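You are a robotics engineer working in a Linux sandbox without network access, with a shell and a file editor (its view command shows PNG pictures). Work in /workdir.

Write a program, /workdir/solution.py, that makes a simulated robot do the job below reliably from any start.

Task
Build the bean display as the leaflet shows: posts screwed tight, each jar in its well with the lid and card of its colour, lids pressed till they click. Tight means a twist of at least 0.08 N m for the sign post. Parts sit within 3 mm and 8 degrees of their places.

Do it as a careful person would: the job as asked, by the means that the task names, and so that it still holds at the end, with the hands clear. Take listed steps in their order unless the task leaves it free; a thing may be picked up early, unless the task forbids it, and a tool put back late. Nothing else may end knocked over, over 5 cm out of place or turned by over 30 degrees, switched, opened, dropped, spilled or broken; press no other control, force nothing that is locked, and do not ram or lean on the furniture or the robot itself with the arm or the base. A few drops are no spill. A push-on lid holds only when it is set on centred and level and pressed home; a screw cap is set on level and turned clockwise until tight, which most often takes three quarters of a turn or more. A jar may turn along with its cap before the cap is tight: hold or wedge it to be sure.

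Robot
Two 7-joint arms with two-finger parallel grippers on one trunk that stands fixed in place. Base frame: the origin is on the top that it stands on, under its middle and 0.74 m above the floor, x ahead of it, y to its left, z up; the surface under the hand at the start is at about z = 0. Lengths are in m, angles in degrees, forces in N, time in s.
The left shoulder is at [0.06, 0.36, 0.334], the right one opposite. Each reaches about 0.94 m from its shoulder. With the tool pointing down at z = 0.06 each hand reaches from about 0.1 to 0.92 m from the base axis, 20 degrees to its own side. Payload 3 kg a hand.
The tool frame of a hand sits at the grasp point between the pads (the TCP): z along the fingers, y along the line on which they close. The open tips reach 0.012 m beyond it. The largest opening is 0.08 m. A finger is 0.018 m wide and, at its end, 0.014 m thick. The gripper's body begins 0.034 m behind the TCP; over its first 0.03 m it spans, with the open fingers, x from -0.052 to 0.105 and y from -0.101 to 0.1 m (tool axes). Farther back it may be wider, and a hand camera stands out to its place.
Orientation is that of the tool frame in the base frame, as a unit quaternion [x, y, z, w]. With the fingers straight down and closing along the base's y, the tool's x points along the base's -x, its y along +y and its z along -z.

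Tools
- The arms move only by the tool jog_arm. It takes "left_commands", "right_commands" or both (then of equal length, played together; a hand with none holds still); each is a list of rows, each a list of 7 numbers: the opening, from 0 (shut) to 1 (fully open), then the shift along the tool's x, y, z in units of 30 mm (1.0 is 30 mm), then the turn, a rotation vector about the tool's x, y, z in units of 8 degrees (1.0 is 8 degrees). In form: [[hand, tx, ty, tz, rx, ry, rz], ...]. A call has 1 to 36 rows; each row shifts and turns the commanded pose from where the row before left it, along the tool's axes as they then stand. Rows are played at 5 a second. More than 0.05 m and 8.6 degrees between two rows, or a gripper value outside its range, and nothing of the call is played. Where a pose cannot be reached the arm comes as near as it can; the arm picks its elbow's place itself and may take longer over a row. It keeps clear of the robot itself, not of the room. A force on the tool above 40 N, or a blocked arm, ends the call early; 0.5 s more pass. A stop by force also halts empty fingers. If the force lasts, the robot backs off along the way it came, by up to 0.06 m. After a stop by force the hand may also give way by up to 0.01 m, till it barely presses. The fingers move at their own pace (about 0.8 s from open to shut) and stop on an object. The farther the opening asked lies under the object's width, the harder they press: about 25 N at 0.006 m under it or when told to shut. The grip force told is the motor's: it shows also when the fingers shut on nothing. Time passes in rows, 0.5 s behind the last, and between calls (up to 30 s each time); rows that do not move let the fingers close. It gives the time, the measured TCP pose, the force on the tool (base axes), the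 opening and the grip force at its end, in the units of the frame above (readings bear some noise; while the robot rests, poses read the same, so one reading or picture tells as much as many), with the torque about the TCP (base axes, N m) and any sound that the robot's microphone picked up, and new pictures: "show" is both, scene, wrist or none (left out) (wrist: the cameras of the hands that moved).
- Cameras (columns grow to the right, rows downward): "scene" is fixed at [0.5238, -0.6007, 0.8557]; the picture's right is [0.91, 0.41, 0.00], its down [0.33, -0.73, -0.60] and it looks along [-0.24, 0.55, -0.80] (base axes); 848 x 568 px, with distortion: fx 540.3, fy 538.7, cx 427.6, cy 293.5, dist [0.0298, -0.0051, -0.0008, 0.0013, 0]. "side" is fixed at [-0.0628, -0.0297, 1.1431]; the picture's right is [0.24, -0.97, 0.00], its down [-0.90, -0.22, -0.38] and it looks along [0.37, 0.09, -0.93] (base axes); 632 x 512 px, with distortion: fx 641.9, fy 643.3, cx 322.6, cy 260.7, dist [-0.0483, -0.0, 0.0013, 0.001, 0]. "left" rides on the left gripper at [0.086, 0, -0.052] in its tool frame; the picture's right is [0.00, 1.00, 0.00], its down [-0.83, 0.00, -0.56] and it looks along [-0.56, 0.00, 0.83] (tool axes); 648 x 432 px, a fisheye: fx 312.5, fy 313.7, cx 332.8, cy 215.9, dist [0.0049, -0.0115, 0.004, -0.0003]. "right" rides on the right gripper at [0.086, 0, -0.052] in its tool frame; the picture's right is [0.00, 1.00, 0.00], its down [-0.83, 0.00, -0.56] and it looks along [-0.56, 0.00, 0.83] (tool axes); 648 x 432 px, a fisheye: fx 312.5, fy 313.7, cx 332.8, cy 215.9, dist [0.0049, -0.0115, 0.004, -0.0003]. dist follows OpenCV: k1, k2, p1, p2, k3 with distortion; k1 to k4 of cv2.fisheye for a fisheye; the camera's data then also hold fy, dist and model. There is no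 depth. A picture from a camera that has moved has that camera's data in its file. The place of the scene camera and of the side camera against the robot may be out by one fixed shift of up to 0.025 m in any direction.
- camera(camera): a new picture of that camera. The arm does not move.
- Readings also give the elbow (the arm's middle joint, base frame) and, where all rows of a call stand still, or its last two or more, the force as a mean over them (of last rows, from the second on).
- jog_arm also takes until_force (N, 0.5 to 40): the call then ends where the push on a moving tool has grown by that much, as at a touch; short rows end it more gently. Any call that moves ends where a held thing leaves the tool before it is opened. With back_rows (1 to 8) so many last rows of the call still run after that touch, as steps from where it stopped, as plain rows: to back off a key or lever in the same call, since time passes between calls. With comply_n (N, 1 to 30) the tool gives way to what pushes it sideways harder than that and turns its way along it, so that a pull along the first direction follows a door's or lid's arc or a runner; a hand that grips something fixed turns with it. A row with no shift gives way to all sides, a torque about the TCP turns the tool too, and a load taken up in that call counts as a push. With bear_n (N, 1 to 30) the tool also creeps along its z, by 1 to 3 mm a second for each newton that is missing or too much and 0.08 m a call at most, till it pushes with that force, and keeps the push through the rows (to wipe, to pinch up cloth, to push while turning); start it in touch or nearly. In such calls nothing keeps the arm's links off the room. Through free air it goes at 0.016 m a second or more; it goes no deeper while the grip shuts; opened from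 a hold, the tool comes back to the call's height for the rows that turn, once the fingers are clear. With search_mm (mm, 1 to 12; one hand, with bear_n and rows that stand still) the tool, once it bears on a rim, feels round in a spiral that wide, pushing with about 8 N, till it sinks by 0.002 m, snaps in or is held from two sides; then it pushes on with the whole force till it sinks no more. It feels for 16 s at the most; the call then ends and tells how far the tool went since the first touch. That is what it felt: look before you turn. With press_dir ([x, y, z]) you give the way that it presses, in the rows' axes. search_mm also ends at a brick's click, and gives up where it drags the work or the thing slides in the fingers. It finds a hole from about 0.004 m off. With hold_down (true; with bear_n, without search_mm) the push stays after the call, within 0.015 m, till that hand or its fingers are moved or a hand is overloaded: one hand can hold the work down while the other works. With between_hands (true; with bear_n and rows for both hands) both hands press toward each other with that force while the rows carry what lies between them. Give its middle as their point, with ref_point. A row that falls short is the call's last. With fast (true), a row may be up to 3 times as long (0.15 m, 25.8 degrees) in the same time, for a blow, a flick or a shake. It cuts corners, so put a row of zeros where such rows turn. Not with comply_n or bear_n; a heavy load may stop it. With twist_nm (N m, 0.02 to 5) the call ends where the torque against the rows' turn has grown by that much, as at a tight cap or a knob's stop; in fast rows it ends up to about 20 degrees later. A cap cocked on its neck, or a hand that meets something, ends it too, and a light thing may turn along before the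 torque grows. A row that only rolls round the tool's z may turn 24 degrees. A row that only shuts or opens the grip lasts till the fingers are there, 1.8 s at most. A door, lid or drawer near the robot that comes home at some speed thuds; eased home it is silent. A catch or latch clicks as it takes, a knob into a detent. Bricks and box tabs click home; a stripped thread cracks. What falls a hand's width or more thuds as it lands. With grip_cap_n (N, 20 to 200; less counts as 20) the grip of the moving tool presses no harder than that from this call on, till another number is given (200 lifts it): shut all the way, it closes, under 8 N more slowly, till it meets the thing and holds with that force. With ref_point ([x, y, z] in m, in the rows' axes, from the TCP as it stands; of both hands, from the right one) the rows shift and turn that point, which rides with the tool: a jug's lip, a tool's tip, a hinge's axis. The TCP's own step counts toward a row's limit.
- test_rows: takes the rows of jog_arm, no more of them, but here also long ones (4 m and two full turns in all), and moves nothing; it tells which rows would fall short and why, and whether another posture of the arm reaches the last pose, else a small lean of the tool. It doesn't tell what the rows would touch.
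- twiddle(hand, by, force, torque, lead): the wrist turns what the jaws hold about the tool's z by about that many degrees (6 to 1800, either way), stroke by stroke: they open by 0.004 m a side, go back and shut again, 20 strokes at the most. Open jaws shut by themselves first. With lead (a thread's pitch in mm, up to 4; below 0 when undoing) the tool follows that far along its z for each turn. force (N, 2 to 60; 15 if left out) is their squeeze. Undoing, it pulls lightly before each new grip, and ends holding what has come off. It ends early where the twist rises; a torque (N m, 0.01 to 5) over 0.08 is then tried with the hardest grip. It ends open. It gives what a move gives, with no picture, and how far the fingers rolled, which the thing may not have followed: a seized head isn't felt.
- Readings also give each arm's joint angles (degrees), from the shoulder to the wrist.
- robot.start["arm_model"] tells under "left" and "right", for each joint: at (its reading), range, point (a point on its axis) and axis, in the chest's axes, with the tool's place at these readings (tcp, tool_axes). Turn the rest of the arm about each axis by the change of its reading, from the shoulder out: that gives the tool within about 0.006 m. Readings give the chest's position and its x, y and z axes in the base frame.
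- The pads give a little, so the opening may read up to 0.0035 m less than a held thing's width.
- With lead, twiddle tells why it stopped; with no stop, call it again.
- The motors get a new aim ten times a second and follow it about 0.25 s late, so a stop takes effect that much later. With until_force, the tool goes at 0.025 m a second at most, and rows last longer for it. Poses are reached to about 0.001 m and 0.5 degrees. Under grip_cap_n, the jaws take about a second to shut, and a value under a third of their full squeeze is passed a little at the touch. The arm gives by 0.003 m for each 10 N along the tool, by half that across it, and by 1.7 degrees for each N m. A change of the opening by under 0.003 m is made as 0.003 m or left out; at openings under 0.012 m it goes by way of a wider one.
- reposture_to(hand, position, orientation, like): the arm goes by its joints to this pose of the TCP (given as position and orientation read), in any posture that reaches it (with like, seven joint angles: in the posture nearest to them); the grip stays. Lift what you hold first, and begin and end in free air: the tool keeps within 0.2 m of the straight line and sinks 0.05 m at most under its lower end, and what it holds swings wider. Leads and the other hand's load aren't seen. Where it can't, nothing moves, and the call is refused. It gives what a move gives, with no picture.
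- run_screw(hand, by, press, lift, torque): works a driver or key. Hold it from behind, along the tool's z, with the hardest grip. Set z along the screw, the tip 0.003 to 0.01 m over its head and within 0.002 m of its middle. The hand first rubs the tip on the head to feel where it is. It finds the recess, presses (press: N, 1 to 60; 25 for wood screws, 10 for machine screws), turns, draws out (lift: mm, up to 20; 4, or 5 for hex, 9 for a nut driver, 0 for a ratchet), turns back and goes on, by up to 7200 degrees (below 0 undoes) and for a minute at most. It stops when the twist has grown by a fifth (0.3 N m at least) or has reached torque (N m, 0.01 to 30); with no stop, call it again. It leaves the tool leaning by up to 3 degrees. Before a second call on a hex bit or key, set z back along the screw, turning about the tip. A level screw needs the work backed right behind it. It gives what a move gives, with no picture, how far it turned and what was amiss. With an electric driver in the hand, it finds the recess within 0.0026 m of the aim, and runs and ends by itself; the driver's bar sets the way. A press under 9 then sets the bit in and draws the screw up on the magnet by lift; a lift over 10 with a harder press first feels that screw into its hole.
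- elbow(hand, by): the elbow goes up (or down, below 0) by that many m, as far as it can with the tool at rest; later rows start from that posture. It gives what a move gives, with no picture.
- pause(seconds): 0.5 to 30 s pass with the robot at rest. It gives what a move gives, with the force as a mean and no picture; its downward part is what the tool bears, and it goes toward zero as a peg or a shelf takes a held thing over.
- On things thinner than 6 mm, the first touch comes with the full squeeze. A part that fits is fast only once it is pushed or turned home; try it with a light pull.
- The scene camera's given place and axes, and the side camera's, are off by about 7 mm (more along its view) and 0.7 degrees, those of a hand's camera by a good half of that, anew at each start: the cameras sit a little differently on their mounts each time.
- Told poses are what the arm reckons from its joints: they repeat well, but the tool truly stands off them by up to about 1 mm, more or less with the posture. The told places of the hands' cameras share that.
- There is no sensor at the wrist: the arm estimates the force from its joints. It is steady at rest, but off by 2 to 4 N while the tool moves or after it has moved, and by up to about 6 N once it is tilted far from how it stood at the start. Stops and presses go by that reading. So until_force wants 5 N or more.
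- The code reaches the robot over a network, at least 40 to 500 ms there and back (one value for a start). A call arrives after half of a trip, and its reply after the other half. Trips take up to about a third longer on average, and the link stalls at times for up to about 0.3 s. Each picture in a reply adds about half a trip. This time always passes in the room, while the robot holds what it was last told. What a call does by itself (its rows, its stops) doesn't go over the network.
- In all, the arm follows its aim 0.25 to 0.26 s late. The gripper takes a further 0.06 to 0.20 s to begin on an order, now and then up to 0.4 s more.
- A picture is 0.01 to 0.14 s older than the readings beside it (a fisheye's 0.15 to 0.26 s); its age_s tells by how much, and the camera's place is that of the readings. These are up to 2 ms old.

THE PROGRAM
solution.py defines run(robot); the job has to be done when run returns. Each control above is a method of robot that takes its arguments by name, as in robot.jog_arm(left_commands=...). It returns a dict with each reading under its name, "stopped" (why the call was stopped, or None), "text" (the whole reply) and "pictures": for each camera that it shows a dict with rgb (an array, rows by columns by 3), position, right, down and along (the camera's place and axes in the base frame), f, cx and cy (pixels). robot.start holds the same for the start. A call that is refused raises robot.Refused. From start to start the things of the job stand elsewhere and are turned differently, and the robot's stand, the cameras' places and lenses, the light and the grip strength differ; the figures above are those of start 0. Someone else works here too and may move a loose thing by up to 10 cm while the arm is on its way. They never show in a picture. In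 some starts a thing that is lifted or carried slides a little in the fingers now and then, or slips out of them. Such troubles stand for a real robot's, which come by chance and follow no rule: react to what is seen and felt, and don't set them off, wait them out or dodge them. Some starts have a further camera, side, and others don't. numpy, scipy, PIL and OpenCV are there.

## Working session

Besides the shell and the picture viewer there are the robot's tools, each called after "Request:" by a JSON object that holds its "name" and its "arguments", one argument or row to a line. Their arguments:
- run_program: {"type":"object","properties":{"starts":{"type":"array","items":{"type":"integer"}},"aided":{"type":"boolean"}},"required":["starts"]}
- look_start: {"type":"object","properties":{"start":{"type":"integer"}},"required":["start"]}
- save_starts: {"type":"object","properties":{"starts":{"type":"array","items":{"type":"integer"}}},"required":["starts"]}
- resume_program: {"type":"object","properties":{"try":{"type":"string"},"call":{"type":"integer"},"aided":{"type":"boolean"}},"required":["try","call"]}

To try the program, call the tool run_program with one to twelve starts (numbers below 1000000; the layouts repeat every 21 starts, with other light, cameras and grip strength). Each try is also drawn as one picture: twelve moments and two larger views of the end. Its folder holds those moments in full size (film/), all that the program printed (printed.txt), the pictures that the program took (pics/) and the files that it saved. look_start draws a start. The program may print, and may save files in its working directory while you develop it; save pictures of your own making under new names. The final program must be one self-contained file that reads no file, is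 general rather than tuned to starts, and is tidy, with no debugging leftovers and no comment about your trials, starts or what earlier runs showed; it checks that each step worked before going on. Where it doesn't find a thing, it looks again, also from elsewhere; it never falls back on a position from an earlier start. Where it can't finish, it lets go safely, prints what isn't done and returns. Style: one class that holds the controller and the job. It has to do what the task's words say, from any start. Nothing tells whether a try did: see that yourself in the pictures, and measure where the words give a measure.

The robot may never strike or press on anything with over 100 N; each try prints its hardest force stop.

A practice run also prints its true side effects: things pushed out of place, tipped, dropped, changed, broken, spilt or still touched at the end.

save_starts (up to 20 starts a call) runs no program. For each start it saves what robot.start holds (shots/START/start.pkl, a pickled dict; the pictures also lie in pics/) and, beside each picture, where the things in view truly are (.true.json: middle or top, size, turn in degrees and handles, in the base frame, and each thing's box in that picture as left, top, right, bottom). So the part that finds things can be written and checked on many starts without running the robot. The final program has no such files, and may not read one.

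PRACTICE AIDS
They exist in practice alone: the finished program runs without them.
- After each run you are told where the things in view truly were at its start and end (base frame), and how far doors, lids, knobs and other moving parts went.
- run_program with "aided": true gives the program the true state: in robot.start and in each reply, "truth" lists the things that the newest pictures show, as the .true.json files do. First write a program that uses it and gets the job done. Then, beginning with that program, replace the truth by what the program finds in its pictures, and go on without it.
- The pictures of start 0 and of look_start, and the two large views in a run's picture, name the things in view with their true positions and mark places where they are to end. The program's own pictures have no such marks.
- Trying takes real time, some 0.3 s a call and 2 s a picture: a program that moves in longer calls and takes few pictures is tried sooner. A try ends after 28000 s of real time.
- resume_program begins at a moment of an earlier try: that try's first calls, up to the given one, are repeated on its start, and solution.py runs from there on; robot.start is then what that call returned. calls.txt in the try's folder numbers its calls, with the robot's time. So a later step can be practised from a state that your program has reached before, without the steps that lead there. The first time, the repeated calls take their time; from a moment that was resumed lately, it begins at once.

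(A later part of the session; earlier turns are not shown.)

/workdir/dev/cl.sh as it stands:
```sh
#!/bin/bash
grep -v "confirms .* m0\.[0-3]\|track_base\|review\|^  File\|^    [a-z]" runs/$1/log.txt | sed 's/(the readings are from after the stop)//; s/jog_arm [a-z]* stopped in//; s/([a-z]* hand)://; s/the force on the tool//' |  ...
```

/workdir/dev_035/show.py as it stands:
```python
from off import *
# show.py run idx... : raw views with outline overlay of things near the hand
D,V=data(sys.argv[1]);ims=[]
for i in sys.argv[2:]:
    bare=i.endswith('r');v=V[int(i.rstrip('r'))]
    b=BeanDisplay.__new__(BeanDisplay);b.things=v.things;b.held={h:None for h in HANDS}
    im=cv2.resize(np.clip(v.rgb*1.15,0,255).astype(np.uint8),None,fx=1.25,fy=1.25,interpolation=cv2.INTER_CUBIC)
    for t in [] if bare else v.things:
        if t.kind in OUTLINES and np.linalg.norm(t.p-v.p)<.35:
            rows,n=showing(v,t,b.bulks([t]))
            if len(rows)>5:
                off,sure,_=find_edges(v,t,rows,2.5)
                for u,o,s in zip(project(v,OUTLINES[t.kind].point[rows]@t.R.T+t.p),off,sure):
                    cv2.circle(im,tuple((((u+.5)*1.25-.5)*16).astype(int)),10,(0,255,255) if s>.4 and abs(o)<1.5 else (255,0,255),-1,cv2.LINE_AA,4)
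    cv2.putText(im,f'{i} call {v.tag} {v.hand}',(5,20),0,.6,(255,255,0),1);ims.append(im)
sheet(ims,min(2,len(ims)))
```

Request:
{"name": "run_program", "arguments": {
  "starts": [67,71,72,75,76,77,78,79]
}}

```text
start 67: the program ran to its end; ended at 1225 s after 515 calls; force stops 0; side effects: none; picture: runs/056_start67/film.png
truly, at the start (base frame, m): house blend jar middle [0.388, 0.266, 0.031], turned -125.0 degrees; house blend card middle [0.279, -0.522, 0.028], turned -90.0 degrees; highland coffee jar middle [0.106, 0.063, 0.031], turned 131.0 degrees; highland coffee card middle [0.278, -0.442, 0.028], turned -90.0 degrees; filter coffee jar middle [0.071, 0.203, 0.031], turned 0.0 degrees; filter coffee card middle [0.335, -0.521, 0.028], turned -90.0 degrees; valley coffee jar middle [0.229, 0.081, 0.031], turned 61.0 degrees; valley coffee card middle [0.334, -0.441, 0.028], turned -90.0 degrees; brass finial middle [0.398, -0.398, 0.013], turned 176.0 degrees; brass finial middle [0.468, -0.003, 0.013], turned 31.0 degrees; header sign middle [0.358, -0.178, 0.023], turned -89.0 degrees; jar lid middle [0.127, -0.576, 0.008], turned -1.0 degrees; jar lid middle [0.458, -0.159, 0.008], turned -16.0 degrees; jar lid middle [0.462, -0.499, 0.008], turned 139.0 degrees; jar lid middle [0.438, -0.247, 0.008], turned -120.0 degrees; sign post middle [0.366, 0.115, 0.09], turned -74.0 degrees
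truly, at the end (base frame, m): house blend jar middle [0.264, -0.029, 0.045], turned 116.0 degrees; house blend card middle [0.279, -0.522, 0.028], turned -90.0 degrees; highland coffee jar middle [0.267, -0.112, 0.045], turned 163.0 degrees; highland coffee card middle [0.278, -0.442, 0.028], turned -90.0 degrees; filter coffee jar middle [0.271, -0.195, 0.045], turned 92.0 degrees; filter coffee card middle [0.335, -0.521, 0.028], turned -90.0 degrees; valley coffee jar middle [0.274, -0.282, 0.045], turned -102.0 degrees; valley coffee card middle [0.334, -0.441, 0.028], turned -90.0 degrees; brass finial middle [0.313, -0.355, 0.013], turned 173.0 degrees; brass finial middle [0.303, 0.013, 0.181], turned 108.0 degrees; header sign middle [0.31, -0.153, 0.146], turned -88.0 degrees; jar lid middle [0.264, -0.029, 0.074], turned -120.0 degrees; jar lid middle [0.267, -0.112, 0.074], turned -13.0 degrees; jar lid middle [0.271, -0.195, 0.074], turned 141.0 degrees; jar lid middle [0.274, -0.282, 0.074], turned 152.0 degrees; sign post middle [0.316, -0.318, 0.1], turned -170.0 degrees
116 pics; 505 calls; cpu 133 clock 1225.1 MB 317

start 71: the program ran to its end; ended at 2396 s after 1023 calls; force stops 0; side effects: none; picture: runs/056_start71/film.png
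truly, at the start (base frame, m): house blend jar middle [0.046, 0.209, 0.031], turned 25.0 degrees; house blend card middle [0.352, -0.399, 0.028], turned -85.0 degrees; highland coffee jar middle [0.135, 0.191, 0.031], turned -71.0 degrees; highland coffee card middle [0.345, -0.319, 0.028], turned -85.0 degrees; filter coffee jar middle [0.117, 0.103, 0.031], turned 2.0 degrees; filter coffee card middle [0.408, -0.394, 0.028], turned -85.0 degrees; valley coffee jar middle [0.324, 0.259, 0.031], turned -88.0 degrees; valley coffee card middle [0.401, -0.314, 0.028], turned -85.0 degrees; brass finial middle [0.441, -0.1, 0.013], turned -27.0 degrees; brass finial middle [0.428, 0.126, 0.013], turned -66.0 degrees; header sign middle [0.354, 0.003, 0.023], turned -91.0 degrees; jar lid middle [0.25, -0.426, 0.008], turned 152.0 degrees; jar lid middle [0.447, 0.045, 0.008], turned -146.0 degrees; jar lid middle [0.216, -0.311, 0.008], turned -19.0 degrees; jar lid middle [0.447, -0.168, 0.008], turned -154.0 degrees; sign post middle [0.428, 0.269, 0.09], turned -73.0 degrees
truly, at the end (base frame, m): house blend jar middle [0.28, 0.042, 0.059], turned -16.0 degrees; house blend card middle [0.352, -0.399, 0.028], turned -85.0 degrees; highland coffee jar middle [0.561, 0.32, 0.031], turned 154.0 degrees; highland coffee card middle [0.345, -0.319, 0.028], turned -85.0 degrees; filter coffee jar middle [0.26, -0.061, 0.045], turned 49.0 degrees; filter coffee card middle [0.408, -0.394, 0.028], turned -85.0 degrees; valley coffee jar middle [0.26, -0.146, 0.045], turned 55.0 degrees; valley coffee card middle [0.401, -0.314, 0.028], turned -85.0 degrees; brass finial middle [0.302, -0.184, 0.181], turned -86.0 degrees; brass finial middle [0.299, 0.145, 0.181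], turned -146.0 degrees; header sign middle [0.3, -0.02, 0.146], turned -90.0 degrees; jar lid middle [0.202, -0.564, 0.008], turned -173.0 degrees; jar lid middle [0.447, 0.045, 0.008], turned -146.0 degrees; jar lid middle [0.26, -0.061, 0.074], turned 115.0 degrees; jar lid middle [0.26, -0.146, 0.074], turned 178.0 degrees; sign post middle [0.299, 0.145, 0.1], turned -70.0 degrees
209 pics; 1014 calls; cpu 592 clock 2395.9 MB 313

start 72: the program ran to its end; ended at 1398 s after 612 calls; force stops 0; side effects: none; picture: runs/056_start72/film.png
truly, at the start (base frame, m): house blend jar middle [0.219, 0.355, 0.031], turned -33.0 degrees; house blend card middle [0.273, -0.391, 0.028], turned -92.0 degrees; highland coffee jar middle [0.011, 0.098, 0.031], turned 72.0 degrees; highland coffee card middle [0.275, -0.311, 0.028], turned -92.0 degrees; filter coffee jar middle [0.341, 0.333, 0.031], turned 79.0 degrees; filter coffee card middle [0.329, -0.393, 0.028], turned -92.0 degrees; valley coffee jar middle [0.171, 0.253, 0.031], turned -70.0 degrees; valley coffee card middle [0.331, -0.313, 0.028], turned -92.0 degrees; brass finial middle [0.425, 0.002, 0.013], turned -94.0 degrees; brass finial middle [0.088, 0.195, 0.013], turned -36.0 degrees; header sign middle [0.318, -0.002, 0.023], turned -83.0 degrees; jar lid middle [0.195, -0.502, 0.008], turned -76.0 degrees; jar lid middle [0.411, -0.187, 0.008], turned -103.0 degrees; jar lid middle [0.297, -0.514, 0.008], turned 100.0 degrees; jar lid middle [0.503, -0.333, 0.008], turned 117.0 degrees; sign post middle [0.412, 0.189, 0.09], turned -98.0 degrees
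truly, at the end (base frame, m): house blend jar middle [0.237, 0.053, 0.045], turned -129.0 degrees; house blend card middle [0.273, -0.391, 0.028], turned -92.0 degrees; highland coffee jar middle [0.23, -0.031, 0.045], turned 52.0 degrees; highland coffee card middle [0.275, -0.311, 0.028], turned -92.0 degrees; filter coffee jar middle [0.223, -0.114, 0.045], turned 149.0 degrees; filter coffee card middle [0.329, -0.393, 0.028], turned -92.0 degrees; valley coffee jar middle [0.217, -0.198, 0.045], turned 57.0 degrees; valley coffee card middle [0.331, -0.313, 0.028], turned -92.0 degrees; brass finial middle [0.252, -0.24, 0.181], turned 141.0 degrees; brass finial middle [0.281, 0.088, 0.181], turned -105.0 degrees; header sign middle [0.267, -0.076, 0.146], turned -95.0 degrees; jar lid middle [0.44, 0.04, 0.008], turned -69.0 degrees; jar lid middle [0.23, -0.031, 0.074], turned -78.0 degrees; jar lid middle [0.223, -0.114, 0.074], turned -174.0 degrees; jar lid middle [0.217, -0.198, 0.074], turned -101.0 degrees; sign post middle [0.252, -0.241, 0.1], turned -151.0 degrees
137 pics; 603 calls; cpu 211 clock 1397.5 MB 343

start 75: the program ran to its end; ended at 1030 s after 461 calls; force stops 0; side effects: none; picture: runs/056_start75/film.png
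truly, at the start (base frame, m): house blend jar middle [0.457, 0.09, 0.031], turned 124.0 degrees; house blend card middle [0.35, -0.543, 0.028], turned -63.0 degrees; highland coffee jar middle [0.456, -0.114, 0.031], turned 12.0 degrees; highland coffee card middle [0.314, -0.472, 0.028], turned -63.0 degrees; filter coffee jar middle [0.449, -0.031, 0.031], turned 24.0 degrees; filter coffee card middle [0.4, -0.518, 0.028], turned -63.0 degrees; valley coffee jar middle [0.142, 0.233, 0.031], turned 55.0 degrees; valley coffee card middle [0.364, -0.447, 0.028], turned -63.0 degrees; brass finial middle [0.078, 0.048, 0.013], turned 120.0 degrees; brass finial middle [0.119, -0.145, 0.013], turned -122.0 degrees; header sign middle [0.375, -0.192, 0.023], turned -90.0 degrees; jar lid middle [0.23, -0.498, 0.008], turned 72.0 degrees; jar lid middle [0.127, -0.212, 0.008], turned 47.0 degrees; jar lid middle [0.222, -0.415, 0.008], turned -14.0 degrees; jar lid middle [0.445, -0.233, 0.008], turned -41.0 degrees; sign post middle [0.32, 0.148, 0.09], turned -105.0 degrees
truly, at the end (base frame, m): house blend jar middle [0.263, -0.027, 0.045], turned 96.0 degrees; house blend card middle [0.35, -0.543, 0.028], turned -63.0 degrees; highland coffee jar middle [0.268, -0.112, 0.045], turned 14.0 degrees; highland coffee card middle [0.314, -0.472, 0.028], turned -63.0 degrees; filter coffee jar middle [0.27, -0.197, 0.045], turned 61.0 degrees; filter coffee card middle [0.4, -0.518, 0.028], turned -63.0 degrees; valley coffee jar middle [0.274, -0.281, 0.045], turned 177.0 degrees; valley coffee card middle [0.364, -0.447, 0.028], turned -63.0 degrees; brass finial middle [0.078, 0.048, 0.013], turned 120.0 degrees; brass finial middle [0.119, -0.145, 0.013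], turned -122.0 degrees; header sign middle [0.375, -0.193, 0.023], turned -90.0 degrees; jar lid middle [0.263, -0.027, 0.074], turned -92.0 degrees; jar lid middle [0.268, -0.112, 0.074], turned 63.0 degrees; jar lid middle [0.27, -0.197, 0.074], turned 37.0 degrees; jar lid middle [0.274, -0.281, 0.074], turned -68.0 degrees; sign post middle [0.387, 0.023, 0.009], turned 29.0 degrees
106 pics; 461 calls; cpu 151 clock 1030.2 MB 309

start 76: the program ran to its end; ended at 1693 s after 684 calls; force stops 0; side effects: none; picture: runs/056_start76/film.png
truly, at the start (base frame, m): house blend jar middle [0.509, 0.275, 0.031], turned -98.0 degrees; house blend card middle [0.31, -0.359, 0.028], turned -90.0 degrees; highland coffee jar middle [0.089, -0.038, 0.031], turned 169.0 degrees; highland coffee card middle [0.31, -0.279, 0.028], turned -90.0 degrees; filter coffee jar middle [0.319, 0.236, 0.031], turned -143.0 degrees; filter coffee card middle [0.366, -0.359, 0.028], turned -90.0 degrees; valley coffee jar middle [0.066, 0.187, 0.031], turned -122.0 degrees; valley coffee card middle [0.366, -0.279, 0.028], turned -90.0 degrees; brass finial middle [0.485, 0.022, 0.013], turned 95.0 degrees; brass finial middle [0.206, 0.257, 0.013], turned 137.0 degrees; header sign middle [0.387, -0.034, 0.023], turned -91.0 degrees; jar lid middle [0.491, -0.339, 0.008], turned -136.0 degrees; jar lid middle [0.451, -0.082, 0.008], turned -129.0 degrees; jar lid middle [0.217, -0.303, 0.008], turned -55.0 degrees; jar lid middle [0.277, -0.502, 0.008], turned -155.0 degrees; sign post middle [0.41, 0.268, 0.09], turned -81.0 degrees
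truly, at the end (base frame, m): house blend jar middle [0.509, 0.275, 0.031], turned -98.0 degrees; house blend card middle [0.31, -0.359, 0.028], turned -90.0 degrees; highland coffee jar middle [0.262, 0.021, 0.045], turned -68.0 degrees; highland coffee card middle [0.31, -0.279, 0.028], turned -90.0 degrees; filter coffee jar middle [0.319, 0.236, 0.031], turned -143.0 degrees; filter coffee card middle [0.366, -0.359, 0.028], turned -90.0 degrees; valley coffee jar middle [0.04, 0.141, 0.026], turned -21.0 degrees; valley coffee card middle [0.366, -0.279, 0.028], turned -90.0 degrees; brass finial middle [0.298, -0.185, 0.181], turned 169.0 degrees; brass finial middle [0.302, 0.144, 0.181], turned 152.0 degrees; header sign middle [0.301, -0.022, 0.146], turned -91.0 degrees; jar lid middle [0.544, -0.454, 0.008], turned -129.0 degrees; jar lid middle [0.262, 0.021, 0.074], turned -141.0 degrees; jar lid middle [0.217, -0.303, 0.008], turned -55.0 degrees; jar lid middle [0.277, -0.502, 0.008], turned -155.0 degrees; sign post middle [0.298, -0.186, 0.1], turned -121.0 degrees
149 pics; 681 calls; cpu 306 clock 1692.7 MB 313

start 77: the program ran to its end; ended at 1512 s after 634 calls; force stops 0; side effects: none; picture: runs/056_start77/film.png
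truly, at the start (base frame, m): house blend jar middle [0.459, 0.264, 0.031], turned 85.0 degrees; house blend card middle [0.26, -0.5, 0.028], turned -87.0 degrees; highland coffee jar middle [0.168, 0.101, 0.031], turned -90.0 degrees; highland coffee card middle [0.255, -0.42, 0.028], turned -87.0 degrees; filter coffee jar middle [0.298, 0.077, 0.031], turned 69.0 degrees; filter coffee card middle [0.316, -0.497, 0.028], turned -87.0 degrees; valley coffee jar middle [0.109, 0.178, 0.031], turned -22.0 degrees; valley coffee card middle [0.311, -0.417, 0.028], turned -87.0 degrees; brass finial middle [0.323, 0.238, 0.013], turned -107.0 degrees; brass finial middle [0.463, -0.085, 0.013], turned -127.0 degrees; header sign middle [0.379, -0.091, 0.023], turned -89.0 degrees; jar lid middle [0.454, -0.263, 0.008], turned -14.0 degrees; jar lid middle [0.442, -0.166, 0.008], turned 104.0 degrees; jar lid middle [0.138, -0.584, 0.008], turned 71.0 degrees; jar lid middle [0.396, -0.436, 0.008], turned -135.0 degrees; sign post middle [0.452, 0.071, 0.09], turned -83.0 degrees
truly, at the end (base frame, m): house blend jar middle [0.264, -0.026, 0.045], turned 20.0 degrees; house blend card middle [0.26, -0.5, 0.028], turned -87.0 degrees; highland coffee jar middle [0.268, -0.108, 0.045], turned -87.0 degrees; highland coffee card middle [0.255, -0.42, 0.028], turned -87.0 degrees; filter coffee jar middle [0.274, -0.193, 0.045], turned 104.0 degrees; filter coffee card middle [0.316, -0.497, 0.028], turned -87.0 degrees; valley coffee jar middle [0.276, -0.277, 0.045], turned 102.0 degrees; valley coffee card middle [0.311, -0.417, 0.028], turned -87.0 degrees; brass finial middle [0.302, 0.016, 0.181], turned -134.0 degrees; brass finial middle [0.318, -0.314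, 0.181], turned 130.0 degrees; header sign middle [0.31, -0.148, 0.146], turned -87.0 degrees; jar lid middle [0.264, -0.026, 0.074], turned -173.0 degrees; jar lid middle [0.268, -0.108, 0.074], turned -29.0 degrees; jar lid middle [0.274, -0.193, 0.074], turned 163.0 degrees; jar lid middle [0.276, -0.277, 0.074], turned -1.0 degrees; sign post middle [0.319, -0.314, 0.1], turned -108.0 degrees
142 pics; 634 calls; cpu 180 clock 1511.9 MB 315

start 78: the program ran to its end; ended at 1156 s after 500 calls; force stops 0; side effects: none; picture: runs/056_start78/film.png
truly, at the start (base frame, m): house blend jar middle [0.072, 0.206, 0.031], turned 126.0 degrees; house blend card middle [0.315, -0.192, 0.028], turned -93.0 degrees; highland coffee jar middle [0.198, 0.549, 0.031], turned -61.0 degrees; highland coffee card middle [0.32, -0.112, 0.028], turned -93.0 degrees; filter coffee jar middle [0.311, 0.567, 0.031], turned -155.0 degrees; filter coffee card middle [0.371, -0.195, 0.028], turned -93.0 degrees; valley coffee jar middle [0.291, 0.432, 0.031], turned 19.0 degrees; valley coffee card middle [0.376, -0.115, 0.028], turned -93.0 degrees; brass finial middle [0.525, 0.46, 0.013], turned -102.0 degrees; brass finial middle [0.476, 0.084, 0.013], turned -21.0 degrees; header sign middle [0.349, 0.128, 0.023], turned -91.0 degrees; jar lid middle [0.164, -0.163, 0.008], turned -153.0 degrees; jar lid middle [0.462, 0.21, 0.008], turned 119.0 degrees; jar lid middle [0.251, -0.235, 0.008], turned 7.0 degrees; jar lid middle [0.452, -0.108, 0.008], turned -111.0 degrees; sign post middle [0.421, 0.407, 0.09], turned -58.0 degrees
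truly, at the end (base frame, m): house blend jar middle [0.262, 0.255, 0.045], turned 6.0 degrees; house blend card middle [0.315, -0.192, 0.028], turned -93.0 degrees; highland coffee jar middle [0.261, 0.172, 0.045], turned -150.0 degrees; highland coffee card middle [0.32, -0.112, 0.028], turned -93.0 degrees; filter coffee jar middle [0.259, 0.088, 0.045], turned 130.0 degrees; filter coffee card middle [0.371, -0.195, 0.028], turned -93.0 degrees; valley coffee jar middle [0.26, 0.003, 0.045], turned -176.0 degrees; valley coffee card middle [0.376, -0.115, 0.028], turned -93.0 degrees; brass finial middle [0.299, -0.036, 0.181], turned 93.0 degrees; brass finial middle [0.3, 0.294, 0.181], turned 13.0 degrees; header sign middle [0.3, 0.129, 0.146], turned -90.0 degrees; jar lid middle [0.262, 0.255, 0.074], turned 142.0 degrees; jar lid middle [0.261, 0.172, 0.074], turned 136.0 degrees; jar lid middle [0.259, 0.088, 0.074], turned 96.0 degrees; jar lid middle [0.26, 0.003, 0.074], turned -157.0 degrees; sign post middle [0.299, -0.036, 0.1], turned -117.0 degrees
114 pics; 500 calls; cpu 131 clock 1156.1 MB 294

start 79: the program ran to its end; ended at 1353 s after 552 calls; force stops 0; side effects: none; picture: runs/056_start79/film.png
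truly, at the start (base frame, m): house blend jar middle [0.17, 0.256, 0.031], turned -122.0 degrees; house blend card middle [0.351, -0.505, 0.028], turned -89.0 degrees; highland coffee jar middle [0.093, -0.111, 0.031], turned -126.0 degrees; highland coffee card middle [0.349, -0.425, 0.028], turned -89.0 degrees; filter coffee jar middle [0.218, 0.086, 0.031], turned -147.0 degrees; filter coffee card middle [0.407, -0.504, 0.028], turned -89.0 degrees; valley coffee jar middle [0.087, 0.053, 0.031], turned 84.0 degrees; valley coffee card middle [0.405, -0.424, 0.028], turned -89.0 degrees; brass finial middle [0.396, -0.18, 0.013], turned -76.0 degrees; brass finial middle [0.455, -0.107, 0.013], turned -56.0 degrees; header sign middle [0.358, -0.17, 0.023], turned -90.0 degrees; jar lid middle [0.242, -0.558, 0.008], turned -174.0 degrees; jar lid middle [0.412, -0.332, 0.008], turned -86.0 degrees; jar lid middle [0.251, -0.428, 0.008], turned -15.0 degrees; jar lid middle [0.382, -0.622, 0.008], turned -175.0 degrees; sign post middle [0.43, 0.057, 0.09], turned -96.0 degrees
truly, at the end (base frame, m): house blend jar middle [0.264, -0.025, 0.045], turned -165.0 degrees; house blend card middle [0.351, -0.505, 0.028], turned -89.0 degrees; highland coffee jar middle [0.269, -0.112, 0.045], turned -65.0 degrees; highland coffee card middle [0.349, -0.425, 0.028], turned -89.0 degrees; filter coffee jar middle [0.273, -0.194, 0.045], turned -175.0 degrees; filter coffee card middle [0.407, -0.504, 0.028], turned -89.0 degrees; valley coffee jar middle [0.277, -0.279, 0.045], turned 175.0 degrees; valley coffee card middle [0.405, -0.424, 0.028], turned -89.0 degrees; brass finial middle [0.317, -0.316, 0.181], turned -133.0 degrees; brass finial middle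 [0.493, -0.275, 0.01], turned -35.0 degrees; header sign middle [0.31, -0.151, 0.146], turned -88.0 degrees; jar lid middle [0.264, -0.025, 0.074], turned 55.0 degrees; jar lid middle [0.269, -0.112, 0.074], turned -70.0 degrees; jar lid middle [0.273, -0.194, 0.074], turned 46.0 degrees; jar lid middle [0.277, -0.279, 0.074], turned -98.0 degrees; sign post middle [0.318, -0.316, 0.1], turned -113.0 degrees
130 pics; 552 calls; cpu 264 clock 1353.2 MB 318
```

```bash
cd /workdir; for s in 67 72 75 76 79; do echo "## $s"; grep "TEST DROP\|RELOCATE\|FOUND\|NUDGE\|FAILED\|SHOVED\|NOT \|FINISH" runs/056_start$s/log.txt | sed 's/-- ckpt //' | cut -c1-100 | grep -v "CARRY_OUT\|RELOCATE" | head -26; done
```

```text
## 67
   TEST DROP post hop [302.4  12.2 229. ]
   TRAVEL FAILED left () [ 55. -12.   0. 149.  -0.  43.  28.] from [ 55. -12.   0. 149.  -0.  43.  2
   FOUND [ 0.2  0.7 28. ] lean 0.0 0.6
   TEST DROP blue jar rise [ 70.9 200.5 111.6]
   FOUND [1.7 6.4 0. ] lean 0.0 1.0
   TRAVEL FAILED right () [ -11.   20.  -78.  164. -120.  -23. -176.] from [ -11.   17.  -76.  164. 
   FOUND [0.5 0.5 0. ] lean 0.0 1.0
   TEST DROP red lid rise [ 126.  -577.    82.4]
   FOUND [-0.1 -0.3  0. ] lean 0.0 1.0
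   TEST DROP finial rise [ 396.1 -397.5   83.2]
   FOUND [-84.4  42.6   0. ] lean 0.0 0.0
502 NUDGE finial [ 311.6 -354.9   13. ] [0. 0. 1.]
   NUDGED False [ 311.6 -354.9   13. ]
STEP FAILED finial no way was found to seat each finial
## 72
   TEST DROP post rise [404.2 129.7 214. ]
   FOUND [-1.   0.5  0. ] lean 0.0 0.62
   TEST DROP yellow jar hop [171.  252.4 172.5]
   TRAVEL FAILED right () [  58.  -14.   -6.  168.  -13.   55. -188.] from [ 51.  22.  30. 128.  26.
   FOUND [  3.7 -30.3   0. ] lean 0.0 0.0
   FOUND [ 7.2 61.3  0. ] lean 0.0 0.0
   TRAVEL FAILED right () [  39.   43.   34.  123.  -31.  -13. -194.] from [  39.   42.   33.  122. 
   FOUND [0.1 0.3 0. ] lean 0.0 0.98
   TRAVEL FAILED left (True,) [ 98.  26.  44. 144. -45.  88.  71.] from [ 60. -20.   0.  70.   0.  8
   TRAVEL FAILED left (True,) [110.  37.  37. 136. -46.  97.  84.] from [ 60. -20.   0.  70.   0.  8
   TEST DROP red lid rise [ 195.  -500.9   82.7]
   FOUND [-0.4 -0.1  0. ] lean 0.0 0.99
   TRAVEL FAILED right () [ 64.   6.  13. 145. -68.  47. -42.] from [ 30.  -3.  18. 149. -44.  59. -
   FOUND [ 60. 186.  15.] lean 180.0 0.06
489 NUDGE red lid [440.5  39.8   7.5] [ 0.  0. -1.]
   NUDGED False [440.5  39.8   7.5]
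STEP FAILED lid no way was found to seat each lid
   TEST DROP finial hop [210.1 146.8 212.9]
   TRAVEL FAILED right () [ 64.  -2.  -0. 134.  -0.  48. -21.] from [ 52.   7.  22. 130.  -4.  44.  
   FOUND [ 3.1 -6.2  0. ] lean 0.0 0.98
## 75
   TEST DROP post hop [316.6  81.  428.4]
   TRAVEL FAILED right () [ 57.  -9.  -0. 146.   0.  43.  10.] from [ 56.  -9.   4. 115.   0.  74.  
   FOUND [35.8  4.3  9. ] lean 90.0 0.0
118 NUDGE post [413.  -23.1   9. ] [ 0.48 -0.87  0.  ]
   NUDGED False [413.  -23.1   9. ]
STEP FAILED post no way was found to seat each post
   TEST DROP yellow jar rise [142.8 230.9 112.6]
   FOUND [ -6.8 -17.7   0. ] lean 0.0 0.0
   TEST DROP blue lid hop [ 250.5 -323.5  316.8]
   TRAVEL FAILED left () [58. 35.  7. 95. 14. 75. 31.] from [61. 44. 11. 57. 19. 94. 61.] mate [ 19.
   FOUND [-37.8 -51.5  15. ] lean 180.0 0.0
   NOT SEEN IN [-4.2 -1.1  2.9]
## 76
   TEST DROP post hop [298.9 145.2 228.8]
   TRAVEL FAILED right () [ 65.   9.  -0. 123.   0.  48.   5.] from [ 59.   9.   6. 123.  -1.  48.  
   FOUND [19.7  6.9 37.9] lean 97.0 0.04
   TRAVEL FAILED right (True,) [  49.   12.   38.  134.  -78.   55. -165.] from [  0. -35.   0.  95.
   TRAVEL FAILED right (True,) [  69.  -11.   12.  150.  -65.   24. -189.] from [  0. -35.   0.  95.
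   TRAVEL FAILED right (True,) [  72.  -15.    6.  158. -115.   20. -163.] from [  0. -35.   0.  95.
   TEST DROP green jar hop [261.7  22.  127.2]
   TRAVEL FAILED left () [ 49.  10.   6. 138.  12.  60.  15.] from [ 48.  10.   6. 138.  12.  60.  1
   FOUND [-12.7 -17.7  37.2] lean 69.0 0.0
STEP FAILED jar a jar was lost
   TEST DROP green lid hop [261.2  21.4 145.3]
   TRAVEL FAILED right () [ 62.   1.   0. 151.   0.  29.  93.] from [ 54.   1.   8. 151.   0.  28.  
   FOUND [ 0.4  0.  66.3] lean 0.0 0.84
435 NUDGE red lid [ 490.3 -338.9    7.5] [0. 0. 1.]
   FOUND [ 26.5 -32.7   0. ] lean 0.0 0.0
   NUDGED True [ 516.7 -371.7    7.5]
449 NUDGE red lid [ 516.7 -371.7    7.5] [0. 0. 1.]
   FOUND [  5.7 -37.5   0. ] lean 0.0 0.01
   NUDGED True [ 522.5 -409.2    7.5]
459 NUDGE red lid [ 522.5 -409.2    7.5] [0. 0. 1.]
   FOUND [ 18.8 -32.5   0. ] lean 0.0 0.02
   NUDGED True [ 541.2 -441.7    7.5]
469 NUDGE red lid [ 541.2 -441.7    7.5] [0. 0. 1.]
   FOUND [  1.3 -37.3   0. ] lean 0.0 0.01
   NUDGED True [ 542.5 -479.     7.5]
479 NUDGE red lid [ 542.5 -479.     7.5] [0. 0. 1.]
## 79
   TEST DROP post rise [424.2  -2.7 218.4]
   FOUND [-0.5  0.4  0. ] lean 0.0 0.63
   TEST DROP yellow jar rise [ 89.   52.5 112.6]
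   FOUND [2.  9.9 0. ] lean 0.0 0.99
   TEST DROP yellow lid hop [ 388.2 -626.8  142.6]
   TRAVEL FAILED right () [  40.  -18.  -10.  168.  -21.   59. -195.] from [ -37.   13.   -1.  130. 
   FOUND [ -5.5 -26.    0. ] lean 0.0 0.0
   TRAVEL FAILED left (True,) [ 45.   5.  37. 139. -74.  27. 106.] from [ 38. -35.   1.  95.   1.  8
   NOT SEEN IN [1.  0.3 5.2]
   TEST DROP finial hop [378.  -60.9 186.3]
   TRAVEL FAILED left () [ 61.  -8.  -4. 138.  -9.  63. -25.] from [ 52.  14.   0. 121.   1.  57.   
   FOUND [ 120.1 -207.    10. ] lean 90.0 0.0
   TRAVEL FAILED right (True,) [ 12. -10.  65. 157. -38.  99.  12.] from [ 19. -35.   0.  95.   1.  
548 NUDGE finial [ 490.9 -278.5   10. ] [-0.64 -0.77 -0.  ]
   NUDGED False [ 490.9 -278.5   10. ]
STEP FAILED finial no way was found to seat each finial
```

```bash
cd /workdir; dev/cl.sh 056_start76 | awk '/TEST DROP green jar/{f=1} f' | awk '/STEP FAILED/{print;exit} 1' | cut -c1-130 | tail -22; echo; dev/cl.sh 056_start71 | awk '/TEST DROP .* jar/{f=1} f' | grep -v "{'clock\|(True,)" | cut -c1-125 | head -60
```

```text
   TEST DROP green jar hop [261.7  22.  127.2]
   TRAVEL FAILED left () [ 49.  10.   6. 138.  12.  60.  15.] from [ 48.  10.   6. 138.  12.  60.  15.] mate [ 19. -35.   0.  95. 
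   STOW
   RELOCATE green jar
   FOUND [-12.7 -17.7  37.2] lean 69.0 0.0
   CARRY_OUT FAILED
-- ckpt 178 == green jar [248.2   4.5  37.2] -> [260.5  22.3  14.3] right pitch 52 grip [-0. -0. 49.] cost 5.3 t=533 cpu=80
      #45 confirms green jar m0.80 c0.97 d[1.1 0.3 0. ] r[-0.    0.    0.68]
      #47 take_aim v2 m0.95 c0.58 d[ 0.4 -0.1 -0.5] r0.0 lean0.1
   [206] lower True off [ 0.1 -0.5 -0.9] F [-1.7 -1.5  4.8] w 0.0501
      #49 seen_in v2 m0.97 c0.45 d[-0.3  0.2 -0.1] r0.1 lean0.3
      #51 finish v2 m0.96 c1.00 d[ 0.2  0.1 -0.6] r0.3 lean0.3
-- ckpt 212 == yellow jar [ 66.3 187.5   0. ] -> [ 259.3 -146.8   14.3] right pitch -15 grip [ 0.  0. 43.] cost 3.3 t=610 cpu=86
      #52 confirms yellow jar m1.00 c1.00 d[-0.3 -0.8  0. ] r[0. 0. 0.]
   [224]  row 11  the held thing left the tool [ 67.2 186.2 112. ] [-2.  -0.3 -0.6]
   STOW
   RELOCATE yellow jar
STEP FAILED jar a jar was lost

   TEST DROP red jar hop [279.6  42.3 233.2]
   [198] heard thud
   TRAVEL FAILED right () [ 82.  13. -14. 139. -26.  25.  92.] from [ 51. -11.  12. 150. -16.  31.  57.] mate [-58. -20.  -1.
   STOW
   RELOCATE red jar
      #46 confirms red jar m0.66 c0.53 d[0.5 3.9 0. ] r[0. 0. 0.]
   FOUND [ 1.1  0.1 28. ] lean 0.0 0.0
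   CARRY_OUT FAILED
-- ckpt 212 == green jar [136.3 190.7   0. ] -> [260.8  22.   14.1] right pitch 0 grip [ 0.  0. 49.] cost 3.0 t=621 cpu=103
      #49 confirms green jar m1.00 c1.00 d[-1.2  0.4  0. ] r[0. 0. 0.]
   TRAVEL FAILED right () [  62.    3.    0.  151.    0.   27. -163.] from [ 42.  27.  40. 125. -29.  38.  27.] mate [-77. -2
   TRAVEL FAILED right () [ 62.   3.   0. 151.   0.  27.  17.] from [ 42.  27.  40. 125. -29.  38.  27.] mate [-77. -20.  -2.
   TRAVEL FAILED right () [  62.    3.    0.  151.    0.   27. -178.] from [ 42.  27.  40. 125. -29.  38.  27.] mate [-77. -2
   TRAVEL FAILED right () [ 62.   3.   0. 151.   0.  27.  32.] from [ 42.  27.  40. 125. -29.  38.  27.] mate [-77. -20.  -2.
   STOW
      #51 take_aim v2 m0.72 c1.46 d[ 0.3 -0.2 -0.8] r0.4 lean0.5
   [233]  row 13  FORCE [134.8 191.1  48.8] [-0.6 -0.1 -1.1]
   [233] lower True off [-0.3 -0.1 -0.5] F [-0.6 -0.1 -1.1] w 0.0493
      #53 seen_in v2 m0.95 c1.00 d[-0.3  0.1  0.3] r0.3 lean0.3
   CARRY_OUT FAILED
-- ckpt 237 == green jar [135.1 191.1   0. ] -> [259.3  22.7  14.1] right pitch 15 grip [-0. -0. 43.] cost 4.5 t=739 cpu=346
      #54 confirms green jar m0.99 c1.00 d[ 0.1 -0.1  0. ] r[0. 0. 0.]
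   TRAVEL FAILED right () [  38.    3.   20.  155.  -44.   11. -110.] from [  52.   23.   26.  132.  -48.   19. -120.] mate [
   TRAVEL FAILED right () [  33.    4.   23.  157.  -39.    7. -131.] from [  52.   23.   26.  132.  -48.   19. -120.] mate [
   TRAVEL FAILED right () [  64.    3.   -2.  160.   -4.    3. -175.] from [  52.   23.   26.  132.  -48.   19. -120.] mate [
   TRAVEL FAILED right () [  38.    3.   20.  155.  -44.   11. -110.] from [  52.   23.   26.  132.  -48.   19. -120.] mate [
   STOW
      #56 take_aim v2 m0.90 c1.74 d[ 0.6  0.  -0.6] r0.2 lean0.2
   [269] lower True off [ 0.2  0.3 -0.9] F [-1.4 -2.7  0.8] w 0.0501
      #58 seen_in v2 m0.97 c1.49 d[ 0.1 -0.2  0.6] r0.0 lean0.2
   CARRY_OUT FAILED
-- ckpt 273 == green jar [135.2 191.    0. ] -> [259.3  22.7  14.1] right pitch 30 grip [ 0.  0. 49.] cost 5.9 t=835 cpu=378
      #60 confirms green jar m0.90 c1.00 d[3.2 1.3 0. ] r[0. 0. 0.]
   TRAVEL FAILED right () [  44.    5.   11.  148. -118.    6.  -55.] from [ 52.  22.  32. 134.  61.   8.  81.] mate [ 20. -3
   TRAVEL FAILED right () [ 52.   3.   5. 152. -98.  13. -59.] from [ 52.  22.  32. 134.  61.   8.  81.] mate [ 20. -35.   0.
   TRAVEL FAILED right () [  44.    5.   11.  148. -118.    6.  -55.] from [ 52.  22.  32. 134.  61.   8.  81.] mate [ 20. -3
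   TRAVEL FAILED right () [ 52.   3.   5. 152. -98.  13. -59.] from [ 52.  22.  32. 134.  61.   8.  81.] mate [ 20. -35.   0.
   STOW
      #62 take_aim v2 m0.93 c0.69 d[-0.1  0.8 -0.9] r0.2 lean0.2
   [296] lower True off [-0.6  0.8 -0.7] F [-1.5 -1.5  3.1] w 0.0498
      #64 seen_in v2 m0.88 c0.58 d[-0.2  0.6 -0.1] r0.1 lean0.2
   CARRY_OUT FAILED
-- ckpt 300 == green jar [138.4 192.2   0. ] -> [259.3  22.7  14.1] left pitch 30 grip [ 0.  0. 49.] cost 6.3 t=889 cpu=386
      #66 confirms green jar m0.83 c1.00 d[1.3 1.  0. ] r[0. 0. 0.]
   TRAVEL FAILED left () [ 40.   4.  28. 148. -40.  49. -35.] from [  1. -53.  81. 170.  52.  78. -38.] mate [ 19. -35.   0. 
   TRAVEL FAILED left () [ 40.   4.  28. 148. -40.  49. -35.] from [  1. -53.  81. 170.  52.  78. -38.] mate [ 19. -35.   0. 
   TRAVEL FAILED left () [ 47.   1.  21. 152. -48.  43. -42.] from [  1. -53.  81. 170.  52.  78. -38.] mate [ 19. -35.   0. 
   TRAVEL FAILED left () [ 40.   4.  28. 148. -40.  49. -35.] from [  1. -53.  81. 170.  52.  78. -38.] mate [ 19. -35.   0. 
   STOW
      #68 take_aim v2 m0.92 c1.67 d[-0.2  0.7 -0.5] r0.1 lean0.1
   [328] lower True off [-0.3  0.5 -0.4] F [-1.6  0.8  2.9] w 0.0498
      #70 seen_in v2 m0.82 c1.56 d[-0.1  0.4 -0.3] r0.0 lean0.1
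   CARRY_OUT FAILED
-- ckpt 332 == green jar [139.7 193.3   0. ] -> [259.3  22.7  14.1] right pitch -15 grip [ 0.  0. 43.] cost 6.5 t=953 cpu=393
      #71 confirms green jar m1.00 c1.00 d[-0.3  0.   0. ] r[0. 0. 0.]
   TRAVEL FAILED right () [ 37.   4.  20. 157. -38.   6.  49.] from [ 68.  21.  13. 131.  21.  22. -74.] mate [ 40. -20.  -0.
   TRAVEL FAILED right () [ 73.   3. -15. 156. -39.  10.  66.] from [ 68.  21.  13. 131.  21.  22. -74.] mate [ 40. -20.  -0.
   TRAVEL FAILED right () [ 64.   3.  -2. 160.  -4.   2.   5.] from [ 68.  21.  13. 131.  21.  22. -74.] mate [ 40. -20.  -0.
   TRAVEL FAILED right () [ 37.   4.  20. 157. -38.   6.  49.] from [ 68.  21.  13. 131.  21.  22. -74.] mate [ 40. -20.  -0.
   STOW
```

```bash
cd /workdir/dev; grep -n "confirms yellow jar" ../runs/056_start76/log.txt | awk '{print $2}' | uniq | tr '\n' ' '; python3 show.py 056_start76 53r 54r 55r 56r 57r 58r; grep -n "^def search_fallen" -B1 -A60 p2_vision.py
```

```text
#52 #54 #55 #56 #57 #58 #60 #62 #63 #65 #67 #69 #70 #71 #73 #74 #75 #76 #77 #79 #81 #82 #84 #86 #88 #89 #90 #134 407-
408:def search_fallen(views, thing, solids, known):
409-    """The poses, in any attitude, that the views agree on for a thing."""
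410-    def tumbled(near, guess, error):
411-        freedom = pivoting(guess, middle_of(guess), error * np.eye(3), 1000 * error * np.eye(3))
412-        return fit(near, guess, freedom, error, solids)
413-
414-    if thing.kind == "sign":
415-        rough = find_bar(views, "sign", "dark", SIGN_HALF[:0:-1], 2 * SIGN_HALF[0])
416-        points = [rough.p + SIGN_HALF[0] * UP + shift * rough.R[:, 0] for shift in (0, 0.01, -0.01)]
417-        turns = [rough.R @ spin(EY, tip) for tip in (70, 90, 110)]
418-    else:
419-        points, turns = crossings(views, thing, known), attitudes(thing.kind)
420-    for point in points:
421-        near = nearest_views(views, point, 6)
422-        guesses = [guess for guess in (centred_at(thing, np.maximum(point, [-1, -1, 0.002]), R) for R in turns)
423-                   if (OUTLINES[thing.kind].point @ guess.R[2]).min() + guess.p[2] > -0.016]
424-        coarse = sorted((tumbled(near[:3], guess, 0.013) for guess in guesses), key=support)
425-        seen = max((tumbled(near, guess, 0.006) for guess in coarse[-6:]), key=support)
426-        if thing.kind not in ("card", "sign"):
427-            seen.R = spin(UP, bearing(seen.R)) @ spin(EY, lean(seen.R))
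428-        upward = max(np.vstack([np.eye(3), -np.eye(3)]), key=seen.R[2].dot)
429-        flat = laid(seen, middle_of(seen), levelled(seen.R, upward))
430-        flat = max((fit(near, altered(flat, p=flat.p + floor * UP), sliding(flat, 0.005), 0.005, solids)
431-                    for floor in (0, HOLDER_TOP, BASE_TOP)), key=support)
432-        yield flat if flat.match > seen.match - 0.1 else seen
433-
434-
435-def openness(views, thing, solids):
436-    """How much the views speak for a thing's open end being where its pose has it; zero if no end shows."""
437-    (heights, radius), vote = ENDS[thing.kind], 0.0
438-    spokes = np.linspace(0.5, 1, 7)[:, None, None] * radius * (spin(UP, range(0, 360, 20)) @ EX)
439-    for view, (sign, height) in itertools.product(views, zip((1, -1), heights)):
440-        centre = thing.p + height * thing.R[:, 2]
441-        points, toward = centre + spokes @ thing.R.T, view.p - centre
442-        pixels = project(view, points)
443-        if (unit(centre - middle_of(thing)) @ unit(toward) > 0.35 and np.linalg.norm(toward) < 0.4
444-                and in_frame(view, pixels).all() and not hidden(view.p, points[-1], view.solids + solids).any()):
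445-            light = sample(view.rgb, pixels).sum(2) + 15
446-            vote += sign * np.log(0.01 + np.median(np.ptp(light, axis=0)) / light.mean() / UNEVEN)
447-    return vote
448-
449-
450-def lettering(views, card, solids):
451-    """How much the views speak for a card's name being at the top of its pose; zero if no face shows."""
452-    band, vote = np.moveaxis(np.mgrid[:1, -0.018:0.018:0.001, 0.005:0.016:0.001], 0, -1)[0], 0.0
453-    for view in views:
454-        facing = unit(view.p - middle_of(card)) @ card.R[:, 0]
455-        middle = middle_of(card) + np.sign(facing) * CARD_HALF[0] * card.R[:, 0]
456-        points = (middle + np.array([band, -band]) @ card.R.T).reshape(2, -1, 3)
457-        pixels = project(view, points)
458-        seen = np.all([in_frame(view, some) & ~hidden(view.p, half, view.solids + solids)
459-                       for some, half in zip(pixels, points)], 0)
460-        if abs(facing) > 0.35 and np.linalg.norm(view.p - middle) < 0.4 and seen.mean() > 0.4:
461-            upper, lower = sample(view.rgb, pixels)[:, seen].std(1).sum(1)
462-            vote += np.log((upper + 1) / (lower + 1))
463-    return vote
464-
465-
466-def right_way_up(views, seen, was, solids):
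467-    """A fitted pose, turned over if its outline was taken end for end; None while that cannot be told.
468-
```

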